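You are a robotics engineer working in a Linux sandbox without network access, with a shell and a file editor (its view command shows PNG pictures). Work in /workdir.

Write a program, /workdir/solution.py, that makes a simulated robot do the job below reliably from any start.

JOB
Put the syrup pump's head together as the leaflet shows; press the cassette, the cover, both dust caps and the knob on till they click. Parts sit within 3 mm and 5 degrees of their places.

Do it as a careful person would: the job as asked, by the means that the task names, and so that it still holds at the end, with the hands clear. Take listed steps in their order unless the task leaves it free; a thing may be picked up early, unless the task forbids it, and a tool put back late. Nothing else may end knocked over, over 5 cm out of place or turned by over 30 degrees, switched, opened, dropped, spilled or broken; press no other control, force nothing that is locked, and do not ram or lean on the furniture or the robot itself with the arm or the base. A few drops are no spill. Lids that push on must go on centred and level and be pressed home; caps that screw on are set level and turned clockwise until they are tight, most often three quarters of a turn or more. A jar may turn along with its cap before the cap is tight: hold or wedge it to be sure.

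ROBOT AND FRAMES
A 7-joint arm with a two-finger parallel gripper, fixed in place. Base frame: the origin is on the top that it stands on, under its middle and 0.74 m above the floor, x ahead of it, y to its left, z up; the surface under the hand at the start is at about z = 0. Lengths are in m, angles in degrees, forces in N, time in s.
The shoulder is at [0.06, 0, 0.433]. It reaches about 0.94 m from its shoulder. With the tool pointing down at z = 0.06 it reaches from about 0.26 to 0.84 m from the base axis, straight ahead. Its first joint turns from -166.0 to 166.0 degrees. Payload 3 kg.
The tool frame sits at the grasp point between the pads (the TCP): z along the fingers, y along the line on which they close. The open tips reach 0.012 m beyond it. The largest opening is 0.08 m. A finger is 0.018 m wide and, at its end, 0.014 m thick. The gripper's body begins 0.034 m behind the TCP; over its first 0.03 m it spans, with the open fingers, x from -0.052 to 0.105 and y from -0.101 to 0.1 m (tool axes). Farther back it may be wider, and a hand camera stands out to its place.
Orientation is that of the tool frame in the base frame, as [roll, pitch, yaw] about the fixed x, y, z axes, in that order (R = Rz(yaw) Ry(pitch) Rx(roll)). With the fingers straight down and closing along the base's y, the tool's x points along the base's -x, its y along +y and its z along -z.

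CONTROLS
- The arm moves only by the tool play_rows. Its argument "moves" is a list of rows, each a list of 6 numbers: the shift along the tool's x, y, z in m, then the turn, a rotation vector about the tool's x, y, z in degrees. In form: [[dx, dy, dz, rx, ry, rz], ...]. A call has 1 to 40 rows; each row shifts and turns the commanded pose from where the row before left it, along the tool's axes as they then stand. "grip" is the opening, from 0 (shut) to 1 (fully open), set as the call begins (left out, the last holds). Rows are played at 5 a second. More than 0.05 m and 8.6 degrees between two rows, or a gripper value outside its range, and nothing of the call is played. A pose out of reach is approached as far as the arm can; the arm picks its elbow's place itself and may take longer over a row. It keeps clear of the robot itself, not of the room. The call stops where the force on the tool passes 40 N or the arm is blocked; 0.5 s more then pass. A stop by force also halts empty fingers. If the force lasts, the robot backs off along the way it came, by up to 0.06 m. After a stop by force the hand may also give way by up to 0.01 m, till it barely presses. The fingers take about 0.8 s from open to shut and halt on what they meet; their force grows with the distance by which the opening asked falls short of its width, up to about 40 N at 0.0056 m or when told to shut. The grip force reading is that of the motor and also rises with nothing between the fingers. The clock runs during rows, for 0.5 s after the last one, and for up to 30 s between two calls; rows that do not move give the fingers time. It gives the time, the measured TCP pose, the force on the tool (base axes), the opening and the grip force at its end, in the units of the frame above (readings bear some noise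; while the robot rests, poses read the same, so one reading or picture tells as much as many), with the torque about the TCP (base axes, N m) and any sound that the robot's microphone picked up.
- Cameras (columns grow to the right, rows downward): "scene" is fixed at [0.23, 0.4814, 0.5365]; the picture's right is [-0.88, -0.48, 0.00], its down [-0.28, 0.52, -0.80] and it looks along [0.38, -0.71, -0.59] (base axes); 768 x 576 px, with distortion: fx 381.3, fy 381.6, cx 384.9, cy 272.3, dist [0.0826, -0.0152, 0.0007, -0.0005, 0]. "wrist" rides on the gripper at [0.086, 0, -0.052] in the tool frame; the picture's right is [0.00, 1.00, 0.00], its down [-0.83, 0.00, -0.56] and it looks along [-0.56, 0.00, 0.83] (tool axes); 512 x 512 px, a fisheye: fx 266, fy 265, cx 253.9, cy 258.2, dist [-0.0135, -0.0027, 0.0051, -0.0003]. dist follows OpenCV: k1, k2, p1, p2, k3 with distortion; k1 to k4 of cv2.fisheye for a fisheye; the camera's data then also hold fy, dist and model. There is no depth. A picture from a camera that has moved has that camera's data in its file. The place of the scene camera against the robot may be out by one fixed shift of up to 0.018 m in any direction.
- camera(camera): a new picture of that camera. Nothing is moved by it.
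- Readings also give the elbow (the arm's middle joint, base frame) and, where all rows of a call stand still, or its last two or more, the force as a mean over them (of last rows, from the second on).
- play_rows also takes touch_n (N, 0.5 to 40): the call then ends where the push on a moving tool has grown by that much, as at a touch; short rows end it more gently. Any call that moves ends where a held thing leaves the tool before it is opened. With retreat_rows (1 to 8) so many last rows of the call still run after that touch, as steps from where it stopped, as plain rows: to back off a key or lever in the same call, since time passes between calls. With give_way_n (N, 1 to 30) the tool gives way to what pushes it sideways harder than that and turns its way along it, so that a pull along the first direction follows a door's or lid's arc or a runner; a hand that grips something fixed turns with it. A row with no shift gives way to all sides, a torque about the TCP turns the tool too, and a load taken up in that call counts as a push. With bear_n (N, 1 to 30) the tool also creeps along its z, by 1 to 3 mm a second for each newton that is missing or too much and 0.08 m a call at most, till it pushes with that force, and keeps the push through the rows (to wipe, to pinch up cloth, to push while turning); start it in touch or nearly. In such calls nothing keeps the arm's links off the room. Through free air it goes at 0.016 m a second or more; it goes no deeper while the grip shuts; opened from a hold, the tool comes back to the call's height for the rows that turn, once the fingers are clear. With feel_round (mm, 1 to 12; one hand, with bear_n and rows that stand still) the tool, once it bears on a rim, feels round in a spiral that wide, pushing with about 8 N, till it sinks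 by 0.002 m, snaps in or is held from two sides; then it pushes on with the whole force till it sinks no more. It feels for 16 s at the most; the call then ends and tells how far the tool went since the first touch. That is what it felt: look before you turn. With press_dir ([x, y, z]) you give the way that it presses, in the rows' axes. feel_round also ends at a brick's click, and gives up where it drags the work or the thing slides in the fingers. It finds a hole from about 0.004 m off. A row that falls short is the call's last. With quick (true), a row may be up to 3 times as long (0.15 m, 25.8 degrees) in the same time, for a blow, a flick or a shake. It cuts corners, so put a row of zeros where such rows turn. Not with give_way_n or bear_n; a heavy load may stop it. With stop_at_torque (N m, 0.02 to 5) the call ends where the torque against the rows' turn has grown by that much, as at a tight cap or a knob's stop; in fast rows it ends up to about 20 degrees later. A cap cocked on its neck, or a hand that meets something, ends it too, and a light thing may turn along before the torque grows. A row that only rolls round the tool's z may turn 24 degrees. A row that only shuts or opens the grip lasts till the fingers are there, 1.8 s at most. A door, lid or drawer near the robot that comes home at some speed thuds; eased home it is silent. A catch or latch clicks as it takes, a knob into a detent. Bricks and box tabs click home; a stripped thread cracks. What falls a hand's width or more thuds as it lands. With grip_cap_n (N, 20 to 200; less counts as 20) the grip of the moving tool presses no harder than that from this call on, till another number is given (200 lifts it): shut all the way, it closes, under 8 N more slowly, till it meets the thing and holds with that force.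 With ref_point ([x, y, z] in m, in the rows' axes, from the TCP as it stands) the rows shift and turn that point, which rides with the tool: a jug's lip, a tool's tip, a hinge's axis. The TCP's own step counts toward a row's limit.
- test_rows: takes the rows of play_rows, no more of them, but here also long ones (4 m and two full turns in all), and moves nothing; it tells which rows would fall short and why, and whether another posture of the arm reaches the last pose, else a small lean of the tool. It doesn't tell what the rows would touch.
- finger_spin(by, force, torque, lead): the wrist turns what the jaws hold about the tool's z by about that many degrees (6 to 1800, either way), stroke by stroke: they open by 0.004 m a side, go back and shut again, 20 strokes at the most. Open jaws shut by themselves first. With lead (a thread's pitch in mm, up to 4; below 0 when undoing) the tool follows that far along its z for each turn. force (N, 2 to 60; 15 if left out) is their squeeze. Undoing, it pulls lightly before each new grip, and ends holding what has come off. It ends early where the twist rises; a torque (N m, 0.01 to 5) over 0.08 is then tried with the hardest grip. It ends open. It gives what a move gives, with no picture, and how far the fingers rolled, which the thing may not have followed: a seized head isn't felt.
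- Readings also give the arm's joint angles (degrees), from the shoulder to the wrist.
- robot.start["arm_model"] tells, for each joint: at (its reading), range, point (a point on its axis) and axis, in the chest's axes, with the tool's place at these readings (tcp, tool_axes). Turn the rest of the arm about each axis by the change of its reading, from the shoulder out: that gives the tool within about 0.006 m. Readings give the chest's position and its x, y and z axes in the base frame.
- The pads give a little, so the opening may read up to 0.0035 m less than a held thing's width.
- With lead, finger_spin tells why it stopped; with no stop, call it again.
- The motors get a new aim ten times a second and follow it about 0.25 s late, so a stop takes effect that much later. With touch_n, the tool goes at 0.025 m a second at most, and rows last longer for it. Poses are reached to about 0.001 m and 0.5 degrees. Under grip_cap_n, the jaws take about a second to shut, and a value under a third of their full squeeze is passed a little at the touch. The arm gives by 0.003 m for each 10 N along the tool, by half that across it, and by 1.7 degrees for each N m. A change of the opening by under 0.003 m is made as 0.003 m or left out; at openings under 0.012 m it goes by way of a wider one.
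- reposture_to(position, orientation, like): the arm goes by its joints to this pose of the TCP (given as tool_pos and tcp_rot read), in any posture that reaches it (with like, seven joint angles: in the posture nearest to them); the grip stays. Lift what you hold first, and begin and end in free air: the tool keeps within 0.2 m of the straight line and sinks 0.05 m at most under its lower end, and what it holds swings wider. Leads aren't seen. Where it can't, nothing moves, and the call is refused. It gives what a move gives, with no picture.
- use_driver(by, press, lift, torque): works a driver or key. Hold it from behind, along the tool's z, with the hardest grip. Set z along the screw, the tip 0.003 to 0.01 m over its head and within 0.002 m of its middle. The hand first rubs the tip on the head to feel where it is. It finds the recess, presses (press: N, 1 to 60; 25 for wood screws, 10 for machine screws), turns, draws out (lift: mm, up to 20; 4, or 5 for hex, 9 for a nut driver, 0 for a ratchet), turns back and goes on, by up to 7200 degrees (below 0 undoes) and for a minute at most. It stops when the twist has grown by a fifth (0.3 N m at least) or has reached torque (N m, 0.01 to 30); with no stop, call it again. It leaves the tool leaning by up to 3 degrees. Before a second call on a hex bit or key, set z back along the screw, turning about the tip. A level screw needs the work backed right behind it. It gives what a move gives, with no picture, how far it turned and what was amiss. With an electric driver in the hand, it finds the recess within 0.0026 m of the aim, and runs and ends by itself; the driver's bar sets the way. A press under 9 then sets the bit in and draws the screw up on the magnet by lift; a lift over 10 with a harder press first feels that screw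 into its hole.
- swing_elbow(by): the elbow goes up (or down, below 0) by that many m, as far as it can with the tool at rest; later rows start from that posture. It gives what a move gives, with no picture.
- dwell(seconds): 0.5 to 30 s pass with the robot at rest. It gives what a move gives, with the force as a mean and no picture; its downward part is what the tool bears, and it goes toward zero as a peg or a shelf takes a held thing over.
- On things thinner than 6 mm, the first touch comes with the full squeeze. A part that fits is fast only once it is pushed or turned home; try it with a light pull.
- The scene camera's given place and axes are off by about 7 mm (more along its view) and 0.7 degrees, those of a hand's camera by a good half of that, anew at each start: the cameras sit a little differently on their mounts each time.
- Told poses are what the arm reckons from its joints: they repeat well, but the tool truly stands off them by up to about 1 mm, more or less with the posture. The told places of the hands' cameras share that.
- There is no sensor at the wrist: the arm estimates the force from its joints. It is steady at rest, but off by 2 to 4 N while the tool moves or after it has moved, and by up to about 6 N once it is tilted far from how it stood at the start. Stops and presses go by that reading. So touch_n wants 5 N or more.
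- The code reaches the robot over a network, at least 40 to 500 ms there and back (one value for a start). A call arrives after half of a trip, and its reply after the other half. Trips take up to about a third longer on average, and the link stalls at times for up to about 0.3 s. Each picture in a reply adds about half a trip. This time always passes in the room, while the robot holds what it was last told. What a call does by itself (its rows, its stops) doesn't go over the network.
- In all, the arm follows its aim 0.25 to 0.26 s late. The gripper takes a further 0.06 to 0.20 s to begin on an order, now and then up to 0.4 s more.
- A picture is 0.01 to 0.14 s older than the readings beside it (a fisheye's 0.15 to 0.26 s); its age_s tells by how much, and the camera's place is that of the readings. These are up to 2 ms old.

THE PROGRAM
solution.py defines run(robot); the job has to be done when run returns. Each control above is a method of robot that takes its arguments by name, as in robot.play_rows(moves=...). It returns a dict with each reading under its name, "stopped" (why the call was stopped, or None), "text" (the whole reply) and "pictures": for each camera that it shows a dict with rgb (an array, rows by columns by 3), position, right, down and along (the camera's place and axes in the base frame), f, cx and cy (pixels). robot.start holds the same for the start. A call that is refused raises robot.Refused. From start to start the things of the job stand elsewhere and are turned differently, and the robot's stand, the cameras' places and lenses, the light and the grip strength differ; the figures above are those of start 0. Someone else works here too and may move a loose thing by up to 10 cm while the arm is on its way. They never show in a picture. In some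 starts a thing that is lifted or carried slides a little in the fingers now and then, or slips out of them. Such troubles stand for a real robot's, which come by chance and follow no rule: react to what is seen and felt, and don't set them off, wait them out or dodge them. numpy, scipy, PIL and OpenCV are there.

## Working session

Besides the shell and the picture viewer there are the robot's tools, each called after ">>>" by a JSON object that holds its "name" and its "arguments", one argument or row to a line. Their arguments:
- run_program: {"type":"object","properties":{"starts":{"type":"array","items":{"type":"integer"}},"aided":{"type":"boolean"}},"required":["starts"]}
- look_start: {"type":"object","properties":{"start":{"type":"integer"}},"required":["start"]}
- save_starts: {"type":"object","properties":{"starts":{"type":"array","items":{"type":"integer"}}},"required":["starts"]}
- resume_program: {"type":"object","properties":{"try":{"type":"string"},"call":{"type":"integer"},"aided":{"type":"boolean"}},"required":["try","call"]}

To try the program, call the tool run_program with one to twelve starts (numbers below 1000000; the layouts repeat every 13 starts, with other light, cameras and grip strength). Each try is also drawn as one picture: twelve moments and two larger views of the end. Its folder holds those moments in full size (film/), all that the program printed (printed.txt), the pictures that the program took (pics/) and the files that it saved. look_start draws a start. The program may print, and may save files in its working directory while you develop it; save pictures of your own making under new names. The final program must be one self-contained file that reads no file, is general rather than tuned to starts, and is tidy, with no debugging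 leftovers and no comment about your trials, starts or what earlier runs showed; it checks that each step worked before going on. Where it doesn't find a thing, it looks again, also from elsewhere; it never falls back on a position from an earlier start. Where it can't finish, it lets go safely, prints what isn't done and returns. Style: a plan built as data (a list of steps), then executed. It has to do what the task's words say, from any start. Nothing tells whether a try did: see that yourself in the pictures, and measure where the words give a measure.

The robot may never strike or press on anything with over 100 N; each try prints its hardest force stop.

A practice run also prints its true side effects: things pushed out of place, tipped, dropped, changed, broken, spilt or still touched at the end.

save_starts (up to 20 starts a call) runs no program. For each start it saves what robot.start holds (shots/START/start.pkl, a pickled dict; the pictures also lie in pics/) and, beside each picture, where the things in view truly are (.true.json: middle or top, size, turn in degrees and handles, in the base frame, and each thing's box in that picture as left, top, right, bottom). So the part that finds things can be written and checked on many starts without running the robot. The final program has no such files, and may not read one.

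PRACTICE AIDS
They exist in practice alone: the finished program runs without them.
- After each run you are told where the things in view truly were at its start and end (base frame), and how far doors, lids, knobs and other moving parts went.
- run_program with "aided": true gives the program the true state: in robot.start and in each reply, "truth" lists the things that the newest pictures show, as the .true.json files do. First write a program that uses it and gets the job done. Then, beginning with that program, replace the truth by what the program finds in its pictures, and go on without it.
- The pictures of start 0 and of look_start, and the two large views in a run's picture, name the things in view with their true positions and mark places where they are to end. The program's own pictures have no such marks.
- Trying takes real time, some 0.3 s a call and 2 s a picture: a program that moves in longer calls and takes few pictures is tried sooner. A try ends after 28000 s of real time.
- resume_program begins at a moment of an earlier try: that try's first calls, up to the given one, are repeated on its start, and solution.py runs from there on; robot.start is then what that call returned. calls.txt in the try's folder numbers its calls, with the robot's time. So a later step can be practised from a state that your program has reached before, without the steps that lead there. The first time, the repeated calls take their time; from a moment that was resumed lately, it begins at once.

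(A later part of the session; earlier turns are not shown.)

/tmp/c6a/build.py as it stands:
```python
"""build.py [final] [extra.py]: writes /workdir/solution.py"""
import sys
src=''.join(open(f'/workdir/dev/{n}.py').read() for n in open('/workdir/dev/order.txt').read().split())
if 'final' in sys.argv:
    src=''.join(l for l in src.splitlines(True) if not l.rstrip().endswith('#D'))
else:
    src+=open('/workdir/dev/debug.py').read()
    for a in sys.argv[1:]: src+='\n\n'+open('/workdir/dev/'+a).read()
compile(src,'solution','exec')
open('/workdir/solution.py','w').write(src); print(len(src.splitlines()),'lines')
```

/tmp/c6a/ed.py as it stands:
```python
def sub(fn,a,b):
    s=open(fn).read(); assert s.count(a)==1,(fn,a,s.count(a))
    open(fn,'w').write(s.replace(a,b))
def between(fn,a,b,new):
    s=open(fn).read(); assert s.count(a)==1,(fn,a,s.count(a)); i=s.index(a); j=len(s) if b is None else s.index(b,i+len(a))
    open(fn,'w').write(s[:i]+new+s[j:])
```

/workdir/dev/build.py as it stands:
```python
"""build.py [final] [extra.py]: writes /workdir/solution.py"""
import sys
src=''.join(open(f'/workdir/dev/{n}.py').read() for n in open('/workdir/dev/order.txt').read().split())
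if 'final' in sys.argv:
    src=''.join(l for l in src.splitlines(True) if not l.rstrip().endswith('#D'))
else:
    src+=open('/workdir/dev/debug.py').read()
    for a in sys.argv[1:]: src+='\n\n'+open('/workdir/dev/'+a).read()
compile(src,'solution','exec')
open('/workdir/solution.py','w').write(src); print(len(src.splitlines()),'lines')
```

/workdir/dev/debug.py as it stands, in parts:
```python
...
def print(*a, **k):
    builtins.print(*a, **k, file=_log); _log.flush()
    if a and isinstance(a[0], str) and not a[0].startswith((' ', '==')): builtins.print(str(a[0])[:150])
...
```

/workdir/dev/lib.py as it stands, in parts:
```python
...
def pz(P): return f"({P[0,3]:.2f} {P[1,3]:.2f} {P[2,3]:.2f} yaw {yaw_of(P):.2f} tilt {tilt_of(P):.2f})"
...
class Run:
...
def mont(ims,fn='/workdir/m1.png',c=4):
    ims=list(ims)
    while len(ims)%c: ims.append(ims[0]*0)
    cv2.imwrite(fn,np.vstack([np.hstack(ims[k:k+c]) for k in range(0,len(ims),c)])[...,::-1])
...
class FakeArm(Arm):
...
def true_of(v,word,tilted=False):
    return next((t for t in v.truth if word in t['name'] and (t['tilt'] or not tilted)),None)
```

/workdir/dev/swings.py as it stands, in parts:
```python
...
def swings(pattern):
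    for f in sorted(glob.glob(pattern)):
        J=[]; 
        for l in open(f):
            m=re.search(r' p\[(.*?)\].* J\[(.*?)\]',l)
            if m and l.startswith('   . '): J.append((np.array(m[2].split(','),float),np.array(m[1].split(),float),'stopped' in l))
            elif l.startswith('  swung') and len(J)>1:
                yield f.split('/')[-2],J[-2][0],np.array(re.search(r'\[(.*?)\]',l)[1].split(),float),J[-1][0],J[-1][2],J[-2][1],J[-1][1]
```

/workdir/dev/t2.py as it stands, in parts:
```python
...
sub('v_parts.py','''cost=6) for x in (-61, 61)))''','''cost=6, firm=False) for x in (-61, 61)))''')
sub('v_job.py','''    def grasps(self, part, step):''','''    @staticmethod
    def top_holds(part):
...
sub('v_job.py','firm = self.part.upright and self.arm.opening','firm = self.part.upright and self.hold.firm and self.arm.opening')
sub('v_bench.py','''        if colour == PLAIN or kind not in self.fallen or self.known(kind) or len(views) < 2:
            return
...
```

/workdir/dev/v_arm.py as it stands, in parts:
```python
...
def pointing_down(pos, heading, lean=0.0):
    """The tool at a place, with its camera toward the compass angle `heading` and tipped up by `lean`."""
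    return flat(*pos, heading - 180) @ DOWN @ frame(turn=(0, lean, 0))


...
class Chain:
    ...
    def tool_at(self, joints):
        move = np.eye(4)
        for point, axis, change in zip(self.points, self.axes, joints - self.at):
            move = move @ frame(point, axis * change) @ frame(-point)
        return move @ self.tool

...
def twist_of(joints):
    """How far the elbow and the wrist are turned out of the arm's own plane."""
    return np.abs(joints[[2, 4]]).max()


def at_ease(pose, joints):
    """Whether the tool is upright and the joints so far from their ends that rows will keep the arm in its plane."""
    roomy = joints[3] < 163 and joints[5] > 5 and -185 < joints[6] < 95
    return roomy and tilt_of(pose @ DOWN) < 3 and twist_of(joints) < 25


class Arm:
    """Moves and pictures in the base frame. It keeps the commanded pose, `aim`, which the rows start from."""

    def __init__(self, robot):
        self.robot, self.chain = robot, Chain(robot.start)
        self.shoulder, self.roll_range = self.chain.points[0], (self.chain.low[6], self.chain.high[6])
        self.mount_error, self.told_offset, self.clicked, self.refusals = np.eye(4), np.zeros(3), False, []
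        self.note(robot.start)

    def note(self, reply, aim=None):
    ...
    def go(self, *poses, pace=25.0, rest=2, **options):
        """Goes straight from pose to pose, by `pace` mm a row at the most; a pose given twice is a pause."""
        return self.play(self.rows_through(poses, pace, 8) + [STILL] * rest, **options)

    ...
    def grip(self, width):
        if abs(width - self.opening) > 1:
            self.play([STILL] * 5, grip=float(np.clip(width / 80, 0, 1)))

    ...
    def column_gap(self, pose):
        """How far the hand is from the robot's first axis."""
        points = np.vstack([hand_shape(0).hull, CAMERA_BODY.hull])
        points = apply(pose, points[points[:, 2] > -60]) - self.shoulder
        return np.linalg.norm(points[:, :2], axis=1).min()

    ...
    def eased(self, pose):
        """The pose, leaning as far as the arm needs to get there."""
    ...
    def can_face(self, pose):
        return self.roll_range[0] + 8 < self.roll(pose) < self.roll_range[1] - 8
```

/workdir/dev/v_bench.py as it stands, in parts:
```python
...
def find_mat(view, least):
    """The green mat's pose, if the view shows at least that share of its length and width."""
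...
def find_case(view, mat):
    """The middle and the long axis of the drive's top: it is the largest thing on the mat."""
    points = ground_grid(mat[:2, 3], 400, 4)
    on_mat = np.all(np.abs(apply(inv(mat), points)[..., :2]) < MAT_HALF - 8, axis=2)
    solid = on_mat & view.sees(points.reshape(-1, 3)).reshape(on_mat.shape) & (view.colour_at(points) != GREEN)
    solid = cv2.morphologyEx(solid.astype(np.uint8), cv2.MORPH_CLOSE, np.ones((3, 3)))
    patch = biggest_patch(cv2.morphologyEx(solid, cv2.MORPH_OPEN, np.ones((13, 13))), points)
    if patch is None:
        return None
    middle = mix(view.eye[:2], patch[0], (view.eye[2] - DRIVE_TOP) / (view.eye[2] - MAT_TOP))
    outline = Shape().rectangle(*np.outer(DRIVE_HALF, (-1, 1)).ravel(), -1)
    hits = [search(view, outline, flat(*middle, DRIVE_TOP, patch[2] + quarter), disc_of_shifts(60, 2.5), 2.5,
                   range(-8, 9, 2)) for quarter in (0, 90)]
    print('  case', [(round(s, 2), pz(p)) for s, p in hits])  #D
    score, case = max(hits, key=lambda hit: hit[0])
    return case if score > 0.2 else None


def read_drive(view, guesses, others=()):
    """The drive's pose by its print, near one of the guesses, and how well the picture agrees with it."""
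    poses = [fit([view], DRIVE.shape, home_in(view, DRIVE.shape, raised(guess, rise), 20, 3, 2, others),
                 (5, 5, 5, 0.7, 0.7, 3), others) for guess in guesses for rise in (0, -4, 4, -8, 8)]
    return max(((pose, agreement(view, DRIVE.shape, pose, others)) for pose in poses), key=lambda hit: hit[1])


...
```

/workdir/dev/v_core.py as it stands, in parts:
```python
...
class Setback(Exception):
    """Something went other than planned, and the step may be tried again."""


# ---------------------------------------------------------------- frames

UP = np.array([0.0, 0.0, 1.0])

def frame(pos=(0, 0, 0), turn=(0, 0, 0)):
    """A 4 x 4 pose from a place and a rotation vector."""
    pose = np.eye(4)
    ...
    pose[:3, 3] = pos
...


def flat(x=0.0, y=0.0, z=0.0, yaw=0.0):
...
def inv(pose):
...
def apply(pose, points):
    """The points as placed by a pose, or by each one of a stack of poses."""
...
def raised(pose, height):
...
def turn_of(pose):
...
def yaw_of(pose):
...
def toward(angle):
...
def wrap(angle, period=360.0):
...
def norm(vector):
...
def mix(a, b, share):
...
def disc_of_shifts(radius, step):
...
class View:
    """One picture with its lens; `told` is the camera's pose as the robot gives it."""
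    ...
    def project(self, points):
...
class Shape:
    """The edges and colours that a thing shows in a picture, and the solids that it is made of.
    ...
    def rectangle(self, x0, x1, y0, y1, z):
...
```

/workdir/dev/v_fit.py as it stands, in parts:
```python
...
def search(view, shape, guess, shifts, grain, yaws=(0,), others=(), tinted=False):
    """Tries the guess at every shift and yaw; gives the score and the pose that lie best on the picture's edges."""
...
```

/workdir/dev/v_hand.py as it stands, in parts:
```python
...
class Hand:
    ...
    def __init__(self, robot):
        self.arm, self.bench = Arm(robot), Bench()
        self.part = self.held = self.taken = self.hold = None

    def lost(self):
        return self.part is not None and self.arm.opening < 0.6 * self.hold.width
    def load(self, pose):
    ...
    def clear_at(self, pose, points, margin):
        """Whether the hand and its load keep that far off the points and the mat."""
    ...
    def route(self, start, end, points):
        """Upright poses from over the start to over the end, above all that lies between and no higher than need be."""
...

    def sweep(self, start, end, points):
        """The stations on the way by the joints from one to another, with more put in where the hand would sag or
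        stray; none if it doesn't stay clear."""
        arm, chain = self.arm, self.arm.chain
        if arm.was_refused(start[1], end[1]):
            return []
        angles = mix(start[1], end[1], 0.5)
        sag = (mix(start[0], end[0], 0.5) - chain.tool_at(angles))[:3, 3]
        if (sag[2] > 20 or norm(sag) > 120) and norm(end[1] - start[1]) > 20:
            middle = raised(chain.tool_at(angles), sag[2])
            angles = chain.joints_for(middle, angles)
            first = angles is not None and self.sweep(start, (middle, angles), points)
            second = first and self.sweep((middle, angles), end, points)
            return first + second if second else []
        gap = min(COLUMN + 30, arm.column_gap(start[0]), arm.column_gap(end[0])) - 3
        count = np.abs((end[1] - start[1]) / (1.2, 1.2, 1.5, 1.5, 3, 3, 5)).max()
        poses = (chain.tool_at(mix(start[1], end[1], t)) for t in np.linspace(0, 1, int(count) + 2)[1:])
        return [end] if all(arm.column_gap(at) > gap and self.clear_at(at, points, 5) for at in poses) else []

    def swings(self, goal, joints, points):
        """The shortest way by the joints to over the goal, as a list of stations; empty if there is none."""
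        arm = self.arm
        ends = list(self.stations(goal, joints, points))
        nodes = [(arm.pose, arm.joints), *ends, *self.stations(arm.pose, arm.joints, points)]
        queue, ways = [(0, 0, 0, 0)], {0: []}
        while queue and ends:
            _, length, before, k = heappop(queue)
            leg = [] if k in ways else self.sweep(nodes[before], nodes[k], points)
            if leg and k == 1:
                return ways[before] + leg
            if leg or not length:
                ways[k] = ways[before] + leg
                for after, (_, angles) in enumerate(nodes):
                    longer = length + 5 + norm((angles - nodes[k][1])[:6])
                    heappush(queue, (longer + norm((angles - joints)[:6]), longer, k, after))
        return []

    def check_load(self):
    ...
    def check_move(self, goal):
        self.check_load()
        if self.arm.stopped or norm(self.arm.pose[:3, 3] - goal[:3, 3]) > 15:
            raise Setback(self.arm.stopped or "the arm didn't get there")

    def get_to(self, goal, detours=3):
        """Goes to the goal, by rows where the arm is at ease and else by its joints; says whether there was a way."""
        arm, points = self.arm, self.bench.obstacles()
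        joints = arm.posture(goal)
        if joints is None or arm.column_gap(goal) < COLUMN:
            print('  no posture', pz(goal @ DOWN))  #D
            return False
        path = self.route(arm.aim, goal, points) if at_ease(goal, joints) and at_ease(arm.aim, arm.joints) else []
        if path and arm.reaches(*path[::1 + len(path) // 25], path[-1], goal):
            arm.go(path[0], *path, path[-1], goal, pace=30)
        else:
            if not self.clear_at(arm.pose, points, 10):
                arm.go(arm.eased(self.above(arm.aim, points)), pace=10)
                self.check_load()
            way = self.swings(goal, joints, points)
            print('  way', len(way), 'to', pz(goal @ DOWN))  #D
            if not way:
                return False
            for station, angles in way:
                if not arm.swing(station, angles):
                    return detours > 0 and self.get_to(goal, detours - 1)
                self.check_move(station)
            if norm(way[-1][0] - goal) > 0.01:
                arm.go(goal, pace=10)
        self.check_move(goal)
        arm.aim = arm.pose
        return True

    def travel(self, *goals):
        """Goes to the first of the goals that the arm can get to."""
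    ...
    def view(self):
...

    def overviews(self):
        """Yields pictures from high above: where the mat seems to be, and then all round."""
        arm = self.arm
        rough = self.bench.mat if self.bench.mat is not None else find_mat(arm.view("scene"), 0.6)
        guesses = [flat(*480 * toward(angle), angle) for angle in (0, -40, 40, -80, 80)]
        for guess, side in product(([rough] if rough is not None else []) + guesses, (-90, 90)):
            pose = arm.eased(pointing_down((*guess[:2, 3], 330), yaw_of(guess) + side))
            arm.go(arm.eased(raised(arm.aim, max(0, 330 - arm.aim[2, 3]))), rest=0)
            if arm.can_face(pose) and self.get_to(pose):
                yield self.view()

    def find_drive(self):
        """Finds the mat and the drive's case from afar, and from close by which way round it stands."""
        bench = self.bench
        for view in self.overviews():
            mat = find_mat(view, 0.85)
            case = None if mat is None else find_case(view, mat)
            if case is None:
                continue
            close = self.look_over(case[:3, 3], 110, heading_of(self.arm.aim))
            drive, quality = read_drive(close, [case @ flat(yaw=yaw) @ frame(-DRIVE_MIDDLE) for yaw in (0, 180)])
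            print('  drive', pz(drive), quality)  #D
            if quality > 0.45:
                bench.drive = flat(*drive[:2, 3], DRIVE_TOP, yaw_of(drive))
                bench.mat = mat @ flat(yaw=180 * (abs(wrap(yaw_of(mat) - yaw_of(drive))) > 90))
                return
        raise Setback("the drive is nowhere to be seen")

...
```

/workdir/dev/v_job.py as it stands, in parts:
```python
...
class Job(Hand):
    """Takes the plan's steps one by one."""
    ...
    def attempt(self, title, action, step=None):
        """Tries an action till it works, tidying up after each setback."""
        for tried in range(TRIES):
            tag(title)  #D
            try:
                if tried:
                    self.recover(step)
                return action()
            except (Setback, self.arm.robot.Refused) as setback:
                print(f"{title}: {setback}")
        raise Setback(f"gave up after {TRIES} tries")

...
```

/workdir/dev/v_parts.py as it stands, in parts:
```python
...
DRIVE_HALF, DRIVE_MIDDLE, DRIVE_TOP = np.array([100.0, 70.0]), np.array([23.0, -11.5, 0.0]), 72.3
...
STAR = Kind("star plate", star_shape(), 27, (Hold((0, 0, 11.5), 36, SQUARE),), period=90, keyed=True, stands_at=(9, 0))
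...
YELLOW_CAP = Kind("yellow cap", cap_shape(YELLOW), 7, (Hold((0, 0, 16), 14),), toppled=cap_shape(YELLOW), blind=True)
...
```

>>> {"name": "resume_program", "arguments": {
  "try": "037_start129",
  "call": 568,
  "aided": true
}}

```text
start 129: the program crashed; ended at 1053 s after 2 calls; force stops 0; side effects: none; picture: runs/039_start129/film.png
truly, at the start (base frame, m): pump drive middle [0.453, -0.124, 0.063], turned 180.0 degrees; pump rotor middle [0.628, -0.125, 0.027], turned 180.0 degrees; pump roller middle [0.724, -0.015, 0.019], turned 90.0 degrees; pump roller middle [0.669, -0.015, 0.019], turned 90.0 degrees; pump roller middle [0.614, -0.015, 0.019], turned 90.0 degrees; pump roller middle [0.559, -0.014, 0.019], turned 90.0 degrees; star plate middle [0.723, -0.125, 0.021], turned 180.0 degrees; tube cassette middle [0.248, -0.125, 0.035], turned 180.0 degrees; clear pump cover middle [0.189, 0.013, 0.023], turned 90.0 degrees; red dust cap middle [0.279, 0.012, 0.019], turned 90.0 degrees; yellow dust cap middle [0.334, 0.012, 0.019], turned 90.0 degrees; speed knob middle [0.414, 0.011, 0.019], turned 90.0 degrees; green parts board middle [0.453, -0.064, 0.01], turned 180.0 degrees
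truly, at the end (base frame, m): pump drive middle [0.453, -0.124, 0.063], turned 180.0 degrees; pump rotor middle [0.475, -0.136, 0.091], turned 179.0 degrees; pump roller middle [0.49, -0.121, 0.088], turned 135.0 degrees; pump roller middle [0.461, -0.149, 0.088], turned 86.0 degrees; pump roller middle [0.489, -0.15, 0.088], turned -134.0 degrees; pump roller middle [0.461, -0.122, 0.088], turned 133.0 degrees; star plate middle [0.475, -0.135, 0.099], turned 179.0 degrees; tube cassette middle [0.475, -0.128, 0.097], turned 180.0 degrees; clear pump cover middle [0.249, -0.021, 0.023], turned 97.0 degrees; red dust cap middle [0.281, 0.019, 0.019], turned 93.0 degrees; yellow dust cap middle [0.389, -0.035, 0.019], turned 89.0 degrees; speed knob middle [0.414, 0.011, 0.019], turned 90.0 degrees; green parts board middle [0.453, -0.064, 0.01], turned 180.0 degrees; blue parts board middle [0.455, -0.185, -0.286], turned -180.0 degrees
start 1049.3 [0.3992, -0.0327, 0.1163] [179.9, 24.8, 89.5] [65.1, 34.0, -46.9, 161.1, 17.3, 4.0, 94.6] [-0.2, 1.7, 0.1]  [([0.453, -0.124, 0.063], 180.0)]
swing 1053.2 [0.5118, 0.0282, 0.0774] [178.8, -20.8, -133.0] [31.9, 37.4, -22.3, 130.2, 4.5, 32.7, -39.3] [-1.5, 1.1, 1.1]  [([0.453, -0.124, 0.063], 180.0)]
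clock: 1053.2
tool_pos: [0.5118, 0.0282, 0.0774]
tcp_rot: [178.8, -20.8, -133.0]
force: [-1.5, 1.1, 1.1]
ft_torque: [0.06, -0.17, 0.35]
opening: 0.0
gripper_force: 24.9
joint angles: [31.9, 37.4, -22.3, 130.2, 4.5, 32.7, -39.3]
elbow: [0.2908, 0.107, 0.6381]
chest position: [0.0002, 0.0001, 0.433]
chest axes: [[1.0, 0.0, 0.0], [0.0, 1.0, 0.0], [0.0, 0.0, 1.0]]
Traceback (most recent call last):
  File "solution.py", line 1914, in run
    show(robot.camera(camera='scene'), 'look')
    ~~~~^^^^^^^^^^^^^^^^^^^^^^^^^^^^^^^^^^^^^^
  File "solution.py", line 1907, in show
    builtins.print(what, r['clock'], r['tool_pos'], r['tcp_rot'], r['joint angles'], r['force'], (r['stopped'] or '')[:60], d)
                         ~^^^^^^^^^
KeyError: 'clock'
```

```bash
cd /workdir/dev; cat > t.py <<'E'
from lib import *
ch=FakeArm().chain
a=np.array([61,35,-44,160,17,2,95.]); b=np.array([34,38,-24,130,7,33,-41.]); s=np.array([12,30,-5,147,23,7,-10.])
G=ch.tool_at(b); rng=np.random.default_rng(0); out=[]
print(ch.low,ch.high)
for k in range(60):
    def miss(x):
        j=x[:7]; T=ch.tool_at(j); return np.r_[T[:3,3]-G[:3,3],turn_of(T@inv(G)),0.03*(mix(a,j,x[7])-s)]
    r=least_squares(miss,np.r_[rng.uniform(ch.low,ch.high),0.6],bounds=(np.r_[ch.low,0],np.r_[ch.high,1]),max_nfev=80)
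    if norm(r.fun[:6])<2: out.append((round(norm(r.fun[6:])/0.03),tuple(r.x[:7].round().astype(int).tolist()),round(r.x[7],2)))
for o in sorted(set(out))[:8]: print(o)
E
python3 t.py
```

```text
[-163.  -98. -163.    7. -163.  -32. -208.] [163.  98. 163. 173. 163. 178. 118.]
(41, (22, 35, -14, 130, -7, 33, -31), np.float64(0.8))
(43, (14, 35, -8, 130, -14, 34, -26), np.float64(0.8))
(43, (14, 35, -7, 130, -14, 34, -26), np.float64(0.8))
(45, (9, 35, -3, 129, -19, 35, -23), np.float64(0.78))
(46, (7, 34, -1, 129, -21, 35, -21), np.float64(0.77))
(47, (5, 35, 1, 129, -23, 35, -20), np.float64(0.76))
(47, (36, 39, -26, 130, 10, 33, -43), np.float64(0.77))
(61, (-109, -63, 125, 126, 57, 52, -73), np.float64(0.34))
```

```bash
cd /workdir/dev; cat > t.py <<'E'
from lib import *
import json
for s in range(13):
    d=pickle.load(open(f'/workdir/shots/{s}/start.pkl','rb'))
    m=find_mat(View(d['pictures']['scene']),0.6)
    p=np.array(d['tool_pos'])*1000
    print(s,p.round(),d['tcp_rot'],m is not None and (m[:2,3].round(),round(yaw_of(m)),apply(inv(m),p).round()))
n=0;bad=[]
for f in glob.glob('/workdir/shots/*/start.pkl'):
    d=pickle.load(open(f,'rb')); n+=1
    if find_mat(View(d['pictures']['scene']),0.6) is None: bad.append(f)
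print(n,bad)
import re
for f in sorted(glob.glob('/workdir/runs/0[23]*/log.txt')):
    txt=open(f).read()
    if 'DROP' in txt: continue
    J=np.array([m.split(',') for m in re.findall(r' J\[(.*?)\]',txt)],float)
    if len(J)>200: print(f.split('/')[-2][4:].replace('start',''),int(np.abs(J[:,2]).max()),end=' | ')
E
python3 t.py
```

```text
0 [ 292. -290.  299.] [180.0, 0.0, -180.0] (array([476., -11.]), 179, array([177., 283., 289.]))
1 [471.  55. 285.] [-180.0, -0.1, -179.9] (array([467.,   6.]), 1, array([  5.,  49., 275.]))
2 [471. 304. 294.] [179.9, 0.0, -180.0] (array([494., -48.]), 180, array([  23., -352.,  284.]))
3 [465. 140. 335.] [-180.0, 0.0, 179.9] (array([438.,  -0.]), 0, array([ 27., 140., 325.]))
4 [515. 198. 306.] [-180.0, 0.1, 180.0] (array([440., -34.]), 2, array([ 83., 229., 296.]))
5 [480. -68. 353.] [-180.0, 0.0, -180.0] (array([491., -44.]), 179, array([ 10.,  24., 343.]))
6 [ 470. -205.  312.] [180.0, 0.0, 180.0] (array([ 355., -380.]), 135, array([  41., -205.,  302.]))
7 [ 421. -241.  364.] [-180.0, 0.0, -179.9] (array([495., -57.]), 179, array([ 71., 185., 354.]))
8 [ 374. -310.  301.] [179.9, 0.0, 180.0] (array([480., -14.]), 179, array([ 98., 298., 291.]))
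9 [ 425. -106.  276.] [-180.0, 0.0, 180.0] (array([ 330., -365.]), 134, array([ 118., -250.,  266.]))
10 [340. 214. 382.] [-180.0, 0.0, -179.9] (array([452.,  -3.]), 179, array([ 114., -216.,  372.]))
11 [371. 279. 284.] [180.0, 0.0, 180.0] (array([491.,  -8.]), 2, array([-111.,  291.,  274.]))
12 [538.   4. 380.] [-180.0, 0.0, -180.0] (array([469., -45.]), 1, array([ 69.,  49., 370.]))
33 []
112 69 | 106 56 | 115 60 | 104 40 | 107 30 | 110 32 | 112 34 | 113 33 | 5 30 | 
```

```bash
cd /workdir/dev; cat > t.py <<'E'
from ed import *
sub('v_core.py','''    """Something went other than planned, and the step may be tried again."""
''','''    """Something went other than planned, and the step may be tried again."""


class Halt(Setback):
    """It isn't safe to go on."""
''')
sub('v_bench.py','''    hits = [search(view, outline, flat(*middle, DRIVE_TOP, patch[2] + quarter), disc_of_shifts(60, 2.5), 2.5,
                   range(-8, 9, 2)) for quarter in (0, 90)]
    print('  case', [(round(s, 2), pz(p)) for s, p in hits])  #D
    score, case = max(hits, key=lambda hit: hit[0])
    return case if score > 0.2 else None
''','''    case = search(view, outline, flat(*middle, DRIVE_TOP, patch[2]), disc_of_shifts(75, 3), 3, range(0, 180, 2))[1]
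    score, case = search(view, outline, case, disc_of_shifts(6, 2), 2, range(-2, 3))
    print('  case', round(score, 2), pz(case))  #D
    return case if score > 0.2 else None
''')
between('v_hand.py','    def overviews(self):','    def find_drive(self):','''    def overviews(self):
        """Yields pictures from high above: where the mat is or seems to be, or else from ahead of the robot."""
        arm, mat = self.arm, self.bench.mat
        if mat is None:
            rough = find_mat(arm.view("scene"), 0.6)
            guesses = [rough] * (rough is not None) + [flat(*480 * toward(angle), angle - 90) for angle in (0, -35, 35)]
        else:
            guesses = [mat @ flat(x) for x in (0, -90, 90)]
        for guess, side in product(guesses, (-90, 90)):
            pose = arm.eased(pointing_down((*guess[:2, 3], 330), yaw_of(guess) + side))
            arm.go(arm.eased(raised(arm.aim, max(0, 330 - arm.aim[2, 3]))), rest=0)
            if arm.can_face(pose) and self.get_to(pose):
                yield self.view()

''')
sub('v_hand.py','''        self.part = self.held = self.taken = self.hold = None
''','''        self.part = self.held = self.taken = self.hold = None
        self.bumps = 0
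''')
sub('v_hand.py','''        self.check_load()
        if self.arm.stopped or norm(''','''        self.check_load()
        self.bumps += "force" in (self.arm.stopped or "")
        if self.arm.stopped and self.bumps > 1:
            raise Halt("the arm keeps meeting something on its way")
        if self.arm.stopped or norm(''')
sub('v_job.py','''            except (Setback, self.arm.robot.Refused) as setback:
''','''            except Halt:
                raise
            except (Setback, self.arm.robot.Refused) as setback:
''')
sub('v_hand.py','''    def sweep(self, start, end, points):
        """The stations on the way by the joints from one to another, with more put in where the hand would sag or
        stray; none if it doesn't stay clear."""''','''    def sweep(self, start, end, points, leeway):
        """The stations on the way by the joints from one to another; none if the hand doesn't stay clear.

        More are put in where it would sag or stray. A long swing of a twisted arm gets `leeway` as extra room.
        """''')
sub('v_hand.py','self.sweep(start, (middle, angles), points)','self.sweep(start, (middle, angles), points, leeway)')
sub('v_hand.py','self.sweep((middle, angles), end, points)','self.sweep((middle, angles), end, points, leeway)')
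sub('v_hand.py','''        return [end] if all(arm.column_gap(at) > gap and self.clear_at(at, points, 5) for at in poses) else []
''','''        margin = 5 + leeway * (count > 10 and max(twist_of(start[1]), twist_of(end[1])) > 15)
        return [end] if all(arm.column_gap(at) > gap and self.clear_at(at, points, margin) for at in poses) else []
''')
sub('v_hand.py','def swings(self, goal, joints, points):','def swings(self, goal, joints, points, leeway):')
sub('v_hand.py','self.sweep(nodes[before], nodes[k], points)','self.sweep(nodes[before], nodes[k], points, leeway)')
sub('v_hand.py','''            way = self.swings(goal, joints, points)
''','''            way = self.swings(goal, joints, points, 35) or self.swings(goal, joints, points, 0)
''')
sub('v_hand.py','''        path = self.route(arm.aim, goal, points) if at_ease(goal, joints) and at_ease(arm.aim, arm.joints) else []
''','''        easy = at_ease(goal, joints) and at_ease(arm.aim, arm.joints) and abs(joints[0] - arm.joints[0]) < 60
        path = self.route(arm.aim, goal, points) if easy else []
''')
E
python3 t.py; cat > t.py <<'E'
from lib import *
import time
R=Run('/workdir/runs/037_start129')
for i in (133,135,137,139):
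    v=R[i]; m=find_mat(v,0.85); t0=time.time(); c=find_case(v,m); t1=time.time()-t0
    w=R[i+1]; d,q=read_drive(w,[c@flat(yaw=y)@frame(-DRIVE_MIDDLE) for y in (0,180)]); print(round(t1,1),pz(d),round(q,2))
for f in sorted(glob.glob('/workdir/runs/0[23]*')):
    if not glob.glob(f+'/v001_finding*'): continue
    R=Run(f); v=R[1]
    if not v.truth: continue
    m=find_mat(v,0.85)
    if m is None: print(f,'no mat'); continue
    t=true_of(v,'drive'); 
    import io,contextlib
    with contextlib.redirect_stdout(io.StringIO()) as o: c=find_case(v,m)
    print(f[-8:],o.getvalue().split()[1],(c[:2,3]-np.array(t['centre'][:2])*1000).round(),round(wrap(yaw_of(c)-t['yaw'],180)),end=' | ')
E
python3 t.py
```

```text
  case 0.68 (467.82 -158.30 72.30 yaw -33.00 tilt 0.00)
1.3 (481.02 -180.81 72.93 yaw 148.17 tilt 0.02) 0.84
  case 0.81 (468.12 -159.90 72.30 yaw -32.00 tilt 0.00)
1.4 (481.52 -181.93 72.08 yaw 148.24 tilt 0.49) 0.7
  case 0.8 (468.18 -160.40 72.30 yaw -32.00 tilt 0.00)
1.4 (481.63 -180.25 71.53 yaw 149.05 tilt 0.81) 0.7
  case 0.63 (468.69 -157.38 72.30 yaw -31.00 tilt 0.00)
1.4 (480.91 -180.80 72.96 yaw 148.17 tilt 0.05) 0.83
start112 0.69 [3. 5.] -1 | start106 0.8 [ 0. -4.] 0 | start115 0.78 [-2.  3.] 1 | start104 0.75 [2. 0.] 0 | start107 0.78 [0. 3.] -1 | start110 0.77 [-1.  2.] 1 | start112 0.68 [3. 6.] -1 | start113 0.76 [4. 2.] 0 | 8_start5 0.8 [-4. -4.] 0 | start116 0.83 [ 0. -4.] 0 | start118 0.83 [1. 8.] 0 | start119 0.69 [3. 0.] 0 | start120 0.71 [10.  1.] 0 | start121 0.84 [-1. -1.] -1 | start122 0.83 [-0.  3.] 0 | start123 0.72 [-0. -0.] 1 | start124 0.73 [6. 6.] 0 | start125 0.73 [1. 1.] 0 | start125 0.73 [0. 0.] 0 | start125 0.74 [0. 0.] 0 | start118 0.84 [1. 6.] 0 | start120 0.71 [10.  1.] 0 | start123 0.72 [-0.  0.] 1 | start125 0.73 [0. 0.] 0 |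 start126 0.83 [ 6. -2.] 0 | start127 0.88 [ 2. -0.] 0 | start125 0.72 [ 0. -0.] 0 | start118 0.84 [1. 6.] 0 | start126 0.83 [ 5. -2.] 0 | start128 0.87 [ 3. -9.] 0 | start129 0.72 [2. 1.] 0 | start129 0.72 [1. 1.] 0 | 
```

```bash
cd /workdir/dev; sed -i 's/return case if score > 0.2 else None/return case if score > 0.35 else None/' v_bench.py; cat > x_push.py <<'E'
_take = Job.take; _pushed = set()
def _ptake(self, step):
    """practice only: shoves the drive without telling the program"""
    arm, bench = self.arm, self.bench
    if step.kind in (STAR, YELLOW_CAP) and step not in _pushed:
        _pushed.add(step); arm.grip(0)
        x, y, z, d = (90, -100, 3, 35) if step.kind is STAR else (-12, -80, 28, 30)
        a = bench.drive @ pointing_down((x, y, z), 270)
        self.travel(raised(a, 60)); arm.go(a, pace=8)
        arm.go(bench.drive @ pointing_down((x, y + d, z), 270), pace=3); arm.go(a, raised(a, 70), pace=8)
        print('PUSHED')
    return _take(self, step)
Job.take = _ptake
E
python3 build.py x_push.py
```

```text
1932 lines
```

>>> {"name": "run_program", "arguments": {
  "starts": [130],
  "aided": true
}}

```text
start 130: the program ran to its end; ended at 879 s after 536 calls; force stops 0; side effects: none; picture: runs/040_start130/film.png
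truly, at the start (base frame, m): pump drive middle [0.457, -0.07, 0.063], turned 179.0 degrees; pump rotor middle [0.632, -0.074, 0.027], turned 179.0 degrees; pump roller middle [0.729, 0.034, 0.019], turned 89.0 degrees; pump roller middle [0.675, 0.035, 0.019], turned 89.0 degrees; pump roller middle [0.62, 0.036, 0.019], turned 89.0 degrees; pump roller middle [0.565, 0.037, 0.019], turned 89.0 degrees; star plate middle [0.727, -0.076, 0.021], turned 179.0 degrees; tube cassette middle [0.252, -0.068, 0.035], turned 179.0 degrees; clear pump cover middle [0.195, 0.071, 0.023], turned 89.0 degrees; red dust cap middle [0.285, 0.069, 0.019], turned 89.0 degrees; yellow dust cap middle [0.34, 0.067, 0.019], turned 89.0 degrees; speed knob middle [0.42, 0.066, 0.019], turned 89.0 degrees; green parts board middle [0.458, -0.01, 0.01], turned 179.0 degrees; dosing pump leaflet middle [0.228, -0.306, 0.133], turned -178.0 degrees
truly, at the end (base frame, m): pump drive middle [0.46, -0.088, 0.063], turned -178.0 degrees; pump rotor middle [0.482, -0.099, 0.091], turned -176.0 degrees; pump roller middle [0.467, -0.085, 0.088], turned 97.0 degrees; pump roller middle [0.495, -0.083, 0.088], turned -44.0 degrees; pump roller middle [0.469, -0.114, 0.088], turned 50.0 degrees; star plate middle [0.482, -0.099, 0.099], turned -176.0 degrees; tube cassette middle [0.482, -0.091, 0.097], turned -178.0 degrees; clear pump cover middle [0.482, -0.099, 0.117], turned 47.0 degrees; red dust cap middle [0.511, -0.047, 0.119], turned 57.0 degrees; yellow dust cap middle [0.45, -0.049, 0.119], turned 148.0 degrees; speed knob middle [0.389, -0.054, 0.081], turned 151.0 degrees; green parts board middle [0.458, -0.011, 0.01], turned 179.0 degrees; dosing pump leaflet middle [0.228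, -0.306, 0.133], turned -178.0 degrees
PUSHED
star plate over the pins: the rotor is not where it was
cassette onto the posts: the cassette is not where it was
cassette onto the posts: the cassette doesn't slide on
PUSHED
yellow cap onto the yellow port: the cassette is not where it was
```

```bash
cd /workdir/dev; grep -v '^  askew\|swung\|^  way\|^  loose' ../runs/040_start130/log.txt | sed -n '/== cassette/,/== cover/p' | sed 's/ e\[.*\] r\[[^]]*\]//; s/ J\[[^]]*\]//' | cut -c1-150 | head -90
```

```text
== cassette onto the posts
   . t427.0 p[376.7 -93.5 154.5] F[ 2.1  0.  -0.7] o38.1
   . t428.1 p[321.  -77.6 115. ] F[2.1 1.1 0.6] o38.1
   view 66
   . t432.2 p[321.2 -77.7 115. ] F[2.  1.1 0.7] o29.4
  grasp (0.00 -50.50 35.00 yaw -180.00 tilt 15.00)
   . t433.6 p[258.1 -24.4  72.9] F[ 2.6 -0.8  1.1] o29.4
   . t434.8 p[258.3 -24.4  68.5] F[ 1.  -0.2  1.7] o29.4
   view 67
  part (250.73 -74.83 9.80 yaw 178.47 tilt 0.00) -> (250.72 -74.82 9.83 yaw 178.46 tilt 0.00) [-0.36  0.16] [0.98, 0.06, 0.08]
cassette onto the posts: the cassette is not where it was
== cassette onto the posts
   . t436.9 p[258.3 -24.4  68.5] F[ 1.2 -0.3  1.6] o36.4
   . t438.6 p[257.8 -24.3  98.2] F[ 1.2 -0.3 -0.9] o36.4
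   . t440.7 p[470.2 -52.2 129.2] F[-0.4 -0.4  0.4] o36.4
   . t442.4 p[655.6 -85.4 159.8] F[ 0.6  1.2 -0.9] o36.4
   view 68
   . t447.9 p[256.1 -74.1 159.8] F[1.5 1.1 0.9] o36.4
   view 69
   . t456.7 p[268.9 -39.5 114.5] F[ 0.8 -0.4  2.2] o36.4
   view 70
   . t461.4 p[268.9 -39.6 114.5] F[ 0.9 -0.4  2.2] o29.4
  grasp (0.00 -50.50 35.00 yaw -0.00 tilt 30.00)
   . t463.3 p[384.2 -61.3 154.3] F[-0.3 -0.2  1.4] o29.4
   . t468.0 p[214.3  14.  116.1] F[2.7 1.3 2.7] o29.4
   . t469.2 p[214.3  14.1  75.9] F[2.  2.3 2.5] o29.4
   . t470.7 p[214.4  14.   65.1] F[2.2 1.2 2.1] o29.4
   view 71
  part (199.54 -35.44 9.88 yaw 176.67 tilt 0.00) -> (199.51 -35.47 9.36 yaw 176.61 tilt 0.00) [-0.19 -0.36] [0.93, 0.78, 0.8]
   . t473.8 p[203.1  15.1  45. ] F[2.  0.5 2.4] o29.4
   . t475.6 p[203.1  15.   45.3] F[1.4 0.7 1.4] o18.9
   . t477.1 p[205.6  15.1  54.3] F[ 0.5  0.1 -1. ] o18.9
   . t479.0 p[205.6  15.4  68.4] F[ 1.   0.6 -5.8] o18.9
   . t486.8 p[205.9  15.7 108.2] F[ 2.8  0.  -2.6] o19.2
   . t488.7 p[294.1  30.7 143.2] F[-0.7  1.3 -1. ] o19.2
   . t490.7 p[419.2 -13.  177. ] F[-0.8  1.1 -1.5] o19.2
   . t491.8 p[419.6 -13.3 137.7] F[1.  0.7 0.6] o19.2
   view 72 [tube cassette in tool [10.5 42.  10.9] tilt 34]
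  base (479.81 -94.29 72.30 yaw -176.02 tilt 0.00) -> (479.50 -94.84 72.85 yaw -175.87 tilt 0.00) 1.0
   . t494.6 p[413.5 -30.3 167. ] F[ 1.2  0.4 -1.6] o19.2
   . t495.9 p[428.5 -39.4 197.2] F[ 0.5  0.6 -1.3] o19.2
   . t497.7 p[476.6 -44.6 256.3] F[1.1 0.  0.3] o19.2
   . t498.8 p[476.8 -44.2 166.7] F[1.8 1.  0.4] o19.2
   view 73 [tube cassette in tool [11.  42.2 10.6] tilt 34]
  base (479.62 -94.39 72.60 yaw -175.80 tilt 0.00) [0.99, 0.93]
  held [-0.01 -0.08 -0.11] [ 0.02 -0.19  0.03] 0.08 0.08 kept
   . t501.1 p[477.5 -44.1 158. ] F[ 1.1  2.2 10.6] o18.9
   . t502.5 p[477.  -43.8 156.6] F[ 2.1  2.9 13.2] o18.9
   . t503.9 p[477.4 -44.4 156. ] F[ 2.6  1.9 14.7] o18.9
   . t505.3 p[477.1 -44.4 155.5] F[ 3.   1.7 14.3] o18.9
   . t506.6 p[477.  -44.4 155.4] F[ 4.2  1.3 15.3] o18.9
   view 74 [tube cassette in tool [ 8.  42.9  8.8] tilt 30]
   . t508.7 p[480.6 -43.6 150.3] F[3.9 0.3 2.8] o18.9 stopped in row 7: the force on the tool changed by as much as was asked; the commanded pose now 
  gap 42.16
   view 75 [tube cassette in tool [ 7.2 42.6  9.4] tilt 22]
   . t527.8 p[465.6 -52.  130.4] F[8.6 1.6 6.3] o18.9 the tool went since the first touch: [-0.0151, -0.0086, -0.0202]
  gap 22.26
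   . t529.0 p[465.7 -52.  129.6] F[8.2 1.8 6.8] o18.9
  gap 21.46
   . t530.1 p[466.  -51.6 127.9] F[7.1 2.4 8.2] o18.9
  gap 19.76
   . t531.3 p[466.  -51.5 127.7] F[ 5.   4.9 11.4] o18.9
  gap 19.56
   . t532.6 p[466.2 -50.9 126.6] F[ 4.2  4.8 13.8] o18.9
  gap 18.46
   . t533.8 p[466.2 -50.5 125.5] F[ 3.8  4.8 14.9] o18.9
  gap 17.36
   . t534.9 p[466.  -49.9 124.5] F[ 3.1  5.5 16.5] o19.2
  gap 16.36
   . t536.1 p[466.6 -49.6 122.2] F[ 6.   3.  13.7] o19.2
  gap 14.06
   . t537.3 p[466.9 -49.6 121.5] F[ 4.1  5.3 16.4] o19.2
  gap 13.36
   . t538.4 p[467.  -49.5 121.3] F[ 2.5  2.3 19.1] o19.2
  gap 13.16
   . t539.6 p[467.  -49.5 121.3] F[ 2.5  2.5 25.2] o19.2
  gap 13.16
   . t540.8 p[467.  -49.6 121.2] F[ 1.1  2.5 28.4] o19.2
  gap 13.06
   . t542.0 p[466.8 -49.9 121.7] F[6.4 1.  7.6] o19.2
  gap 13.56
  gap 13.56
cassette onto the posts: the cassette doesn't slide on
== cassette onto the posts
   . t544.3 p[462.9 -52.  148.5] F[ 0.8 -3.3 -3.6] o18.9
   . t545.8 p[464.2 -51.7 163.9] F[ 0.8  1.3 -2.2] o18.9
   . t548.5 p[697.3  94.  155.1] F[ 1.  -0.5 -0.5] o18.9
   . t549.6 p[698.1  93.9  67.1] F[1.9 1.7 4. ] o18.9
   . t551.0 p[698.2  94.6  65.4] F[ 1.5  1.1 -0.6] o18.9 stopped in row 4: the force on the tool changed by as much as was asked; the commanded pose n
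   . t552.8 p[697.5  93.2  65.6] F[1.9 1.5 1. ] o24.8
```

```bash
cd /workdir/dev; cat > t.py <<'E'
from lib import *
R=Run('/workdir/runs/040_start130')
mont([cv2.resize(R[i].rgb,(420,420)) for i in (69,70,71,72,73,75)],c=3)
E
python3 t.py; grep -n "t479.0\|t486.8\|t477.1" -A1 ../runs/040_start130/log.txt | cut -c1-170
```

```text
449:   . t477.1 p[205.6  15.1  54.3] e[0.1 0.3 0.7] r[ 0.1 -0.4 -0. ] F[ 0.5  0.1 -1. ] o18.9 J[-4, 30, 4, 171, -2, 9, -175]
450:   . t479.0 p[205.6  15.4  68.4] e[ 0.1  0.6 -0.2] r[ 0.4 -0.7 -0.1] F[ 1.   0.6 -5.8] o18.9 J[-6, 26, 6, 172, -2, 11, -175]
451-  way 4 to (419.08 -13.31 137.30 yaw 93.95 tilt 29.60)
452:   . t486.8 p[205.9  15.7 108.2] e[0. 0. 0.] r[0. 0. 0.] F[ 2.8  0.  -2.6] o19.2 J[-8, 15, 9, 172, 0, 29, -175]
453-  swung [  -7.   15.    8.  172.    1.   29. -175.] 
```

View /workdir/m1.png

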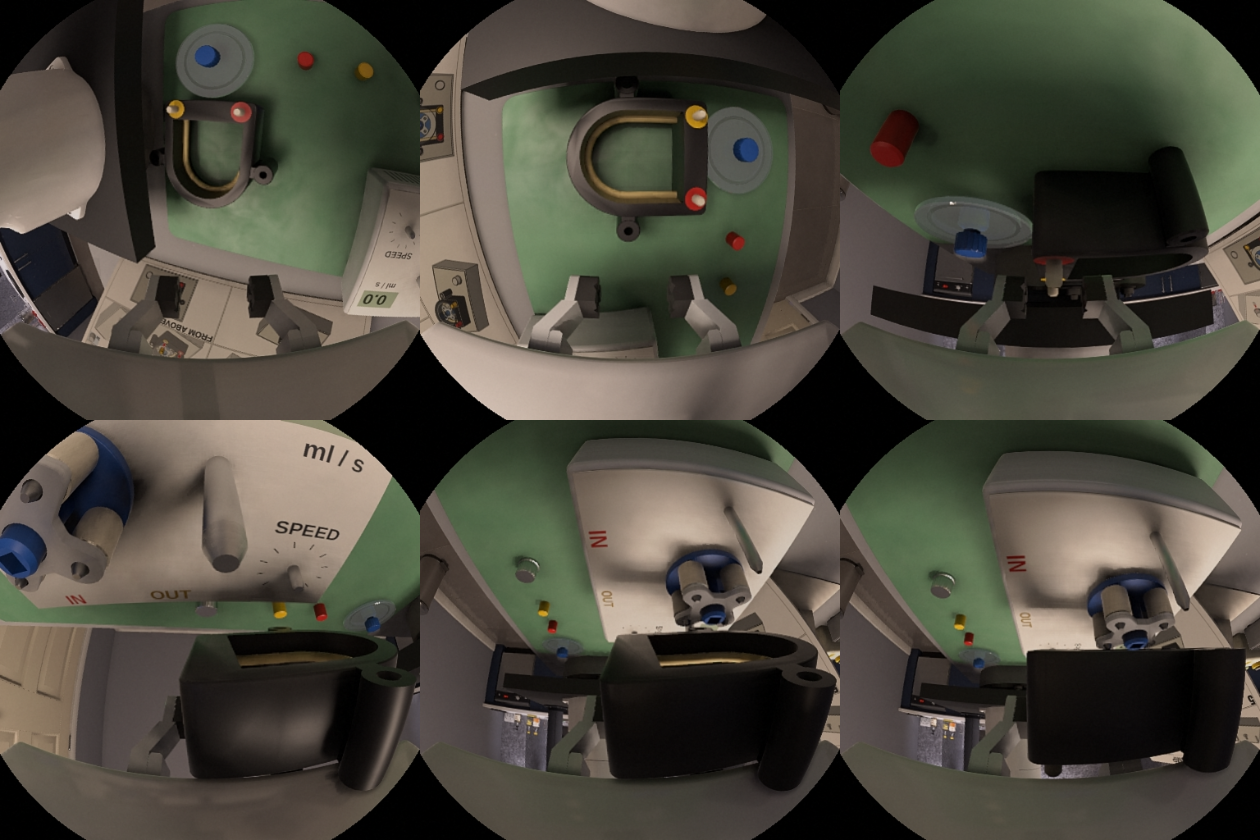

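```bash
cd /workdir/dev; cat > t.py <<'E'
from lib import *
R=Run('/workdir/runs/040_start130')
def draw(v,x,y0,y1,z0,z1,size=520):
    s=Shape(4).rectangle(-200,x,y0,y1,z1).rectangle(-200,x,y0,y1,z0)
    im=(255*(v.rgb/255.)**0.55).astype(np.uint8).copy()
    for p in v.project(s.points): cv2.circle(im,(int(p[0]),int(p[1])),1,(255,0,255),-1)
    return im
mont([draw(R[i],140,-200,200,60,100) for i in (69,70,71)]+[(255*(R[i].rgb/255.)**0.55).astype(np.uint8) for i in (69,70,71)],c=3)
E
python3 t.py
```

```text
(no output)
```

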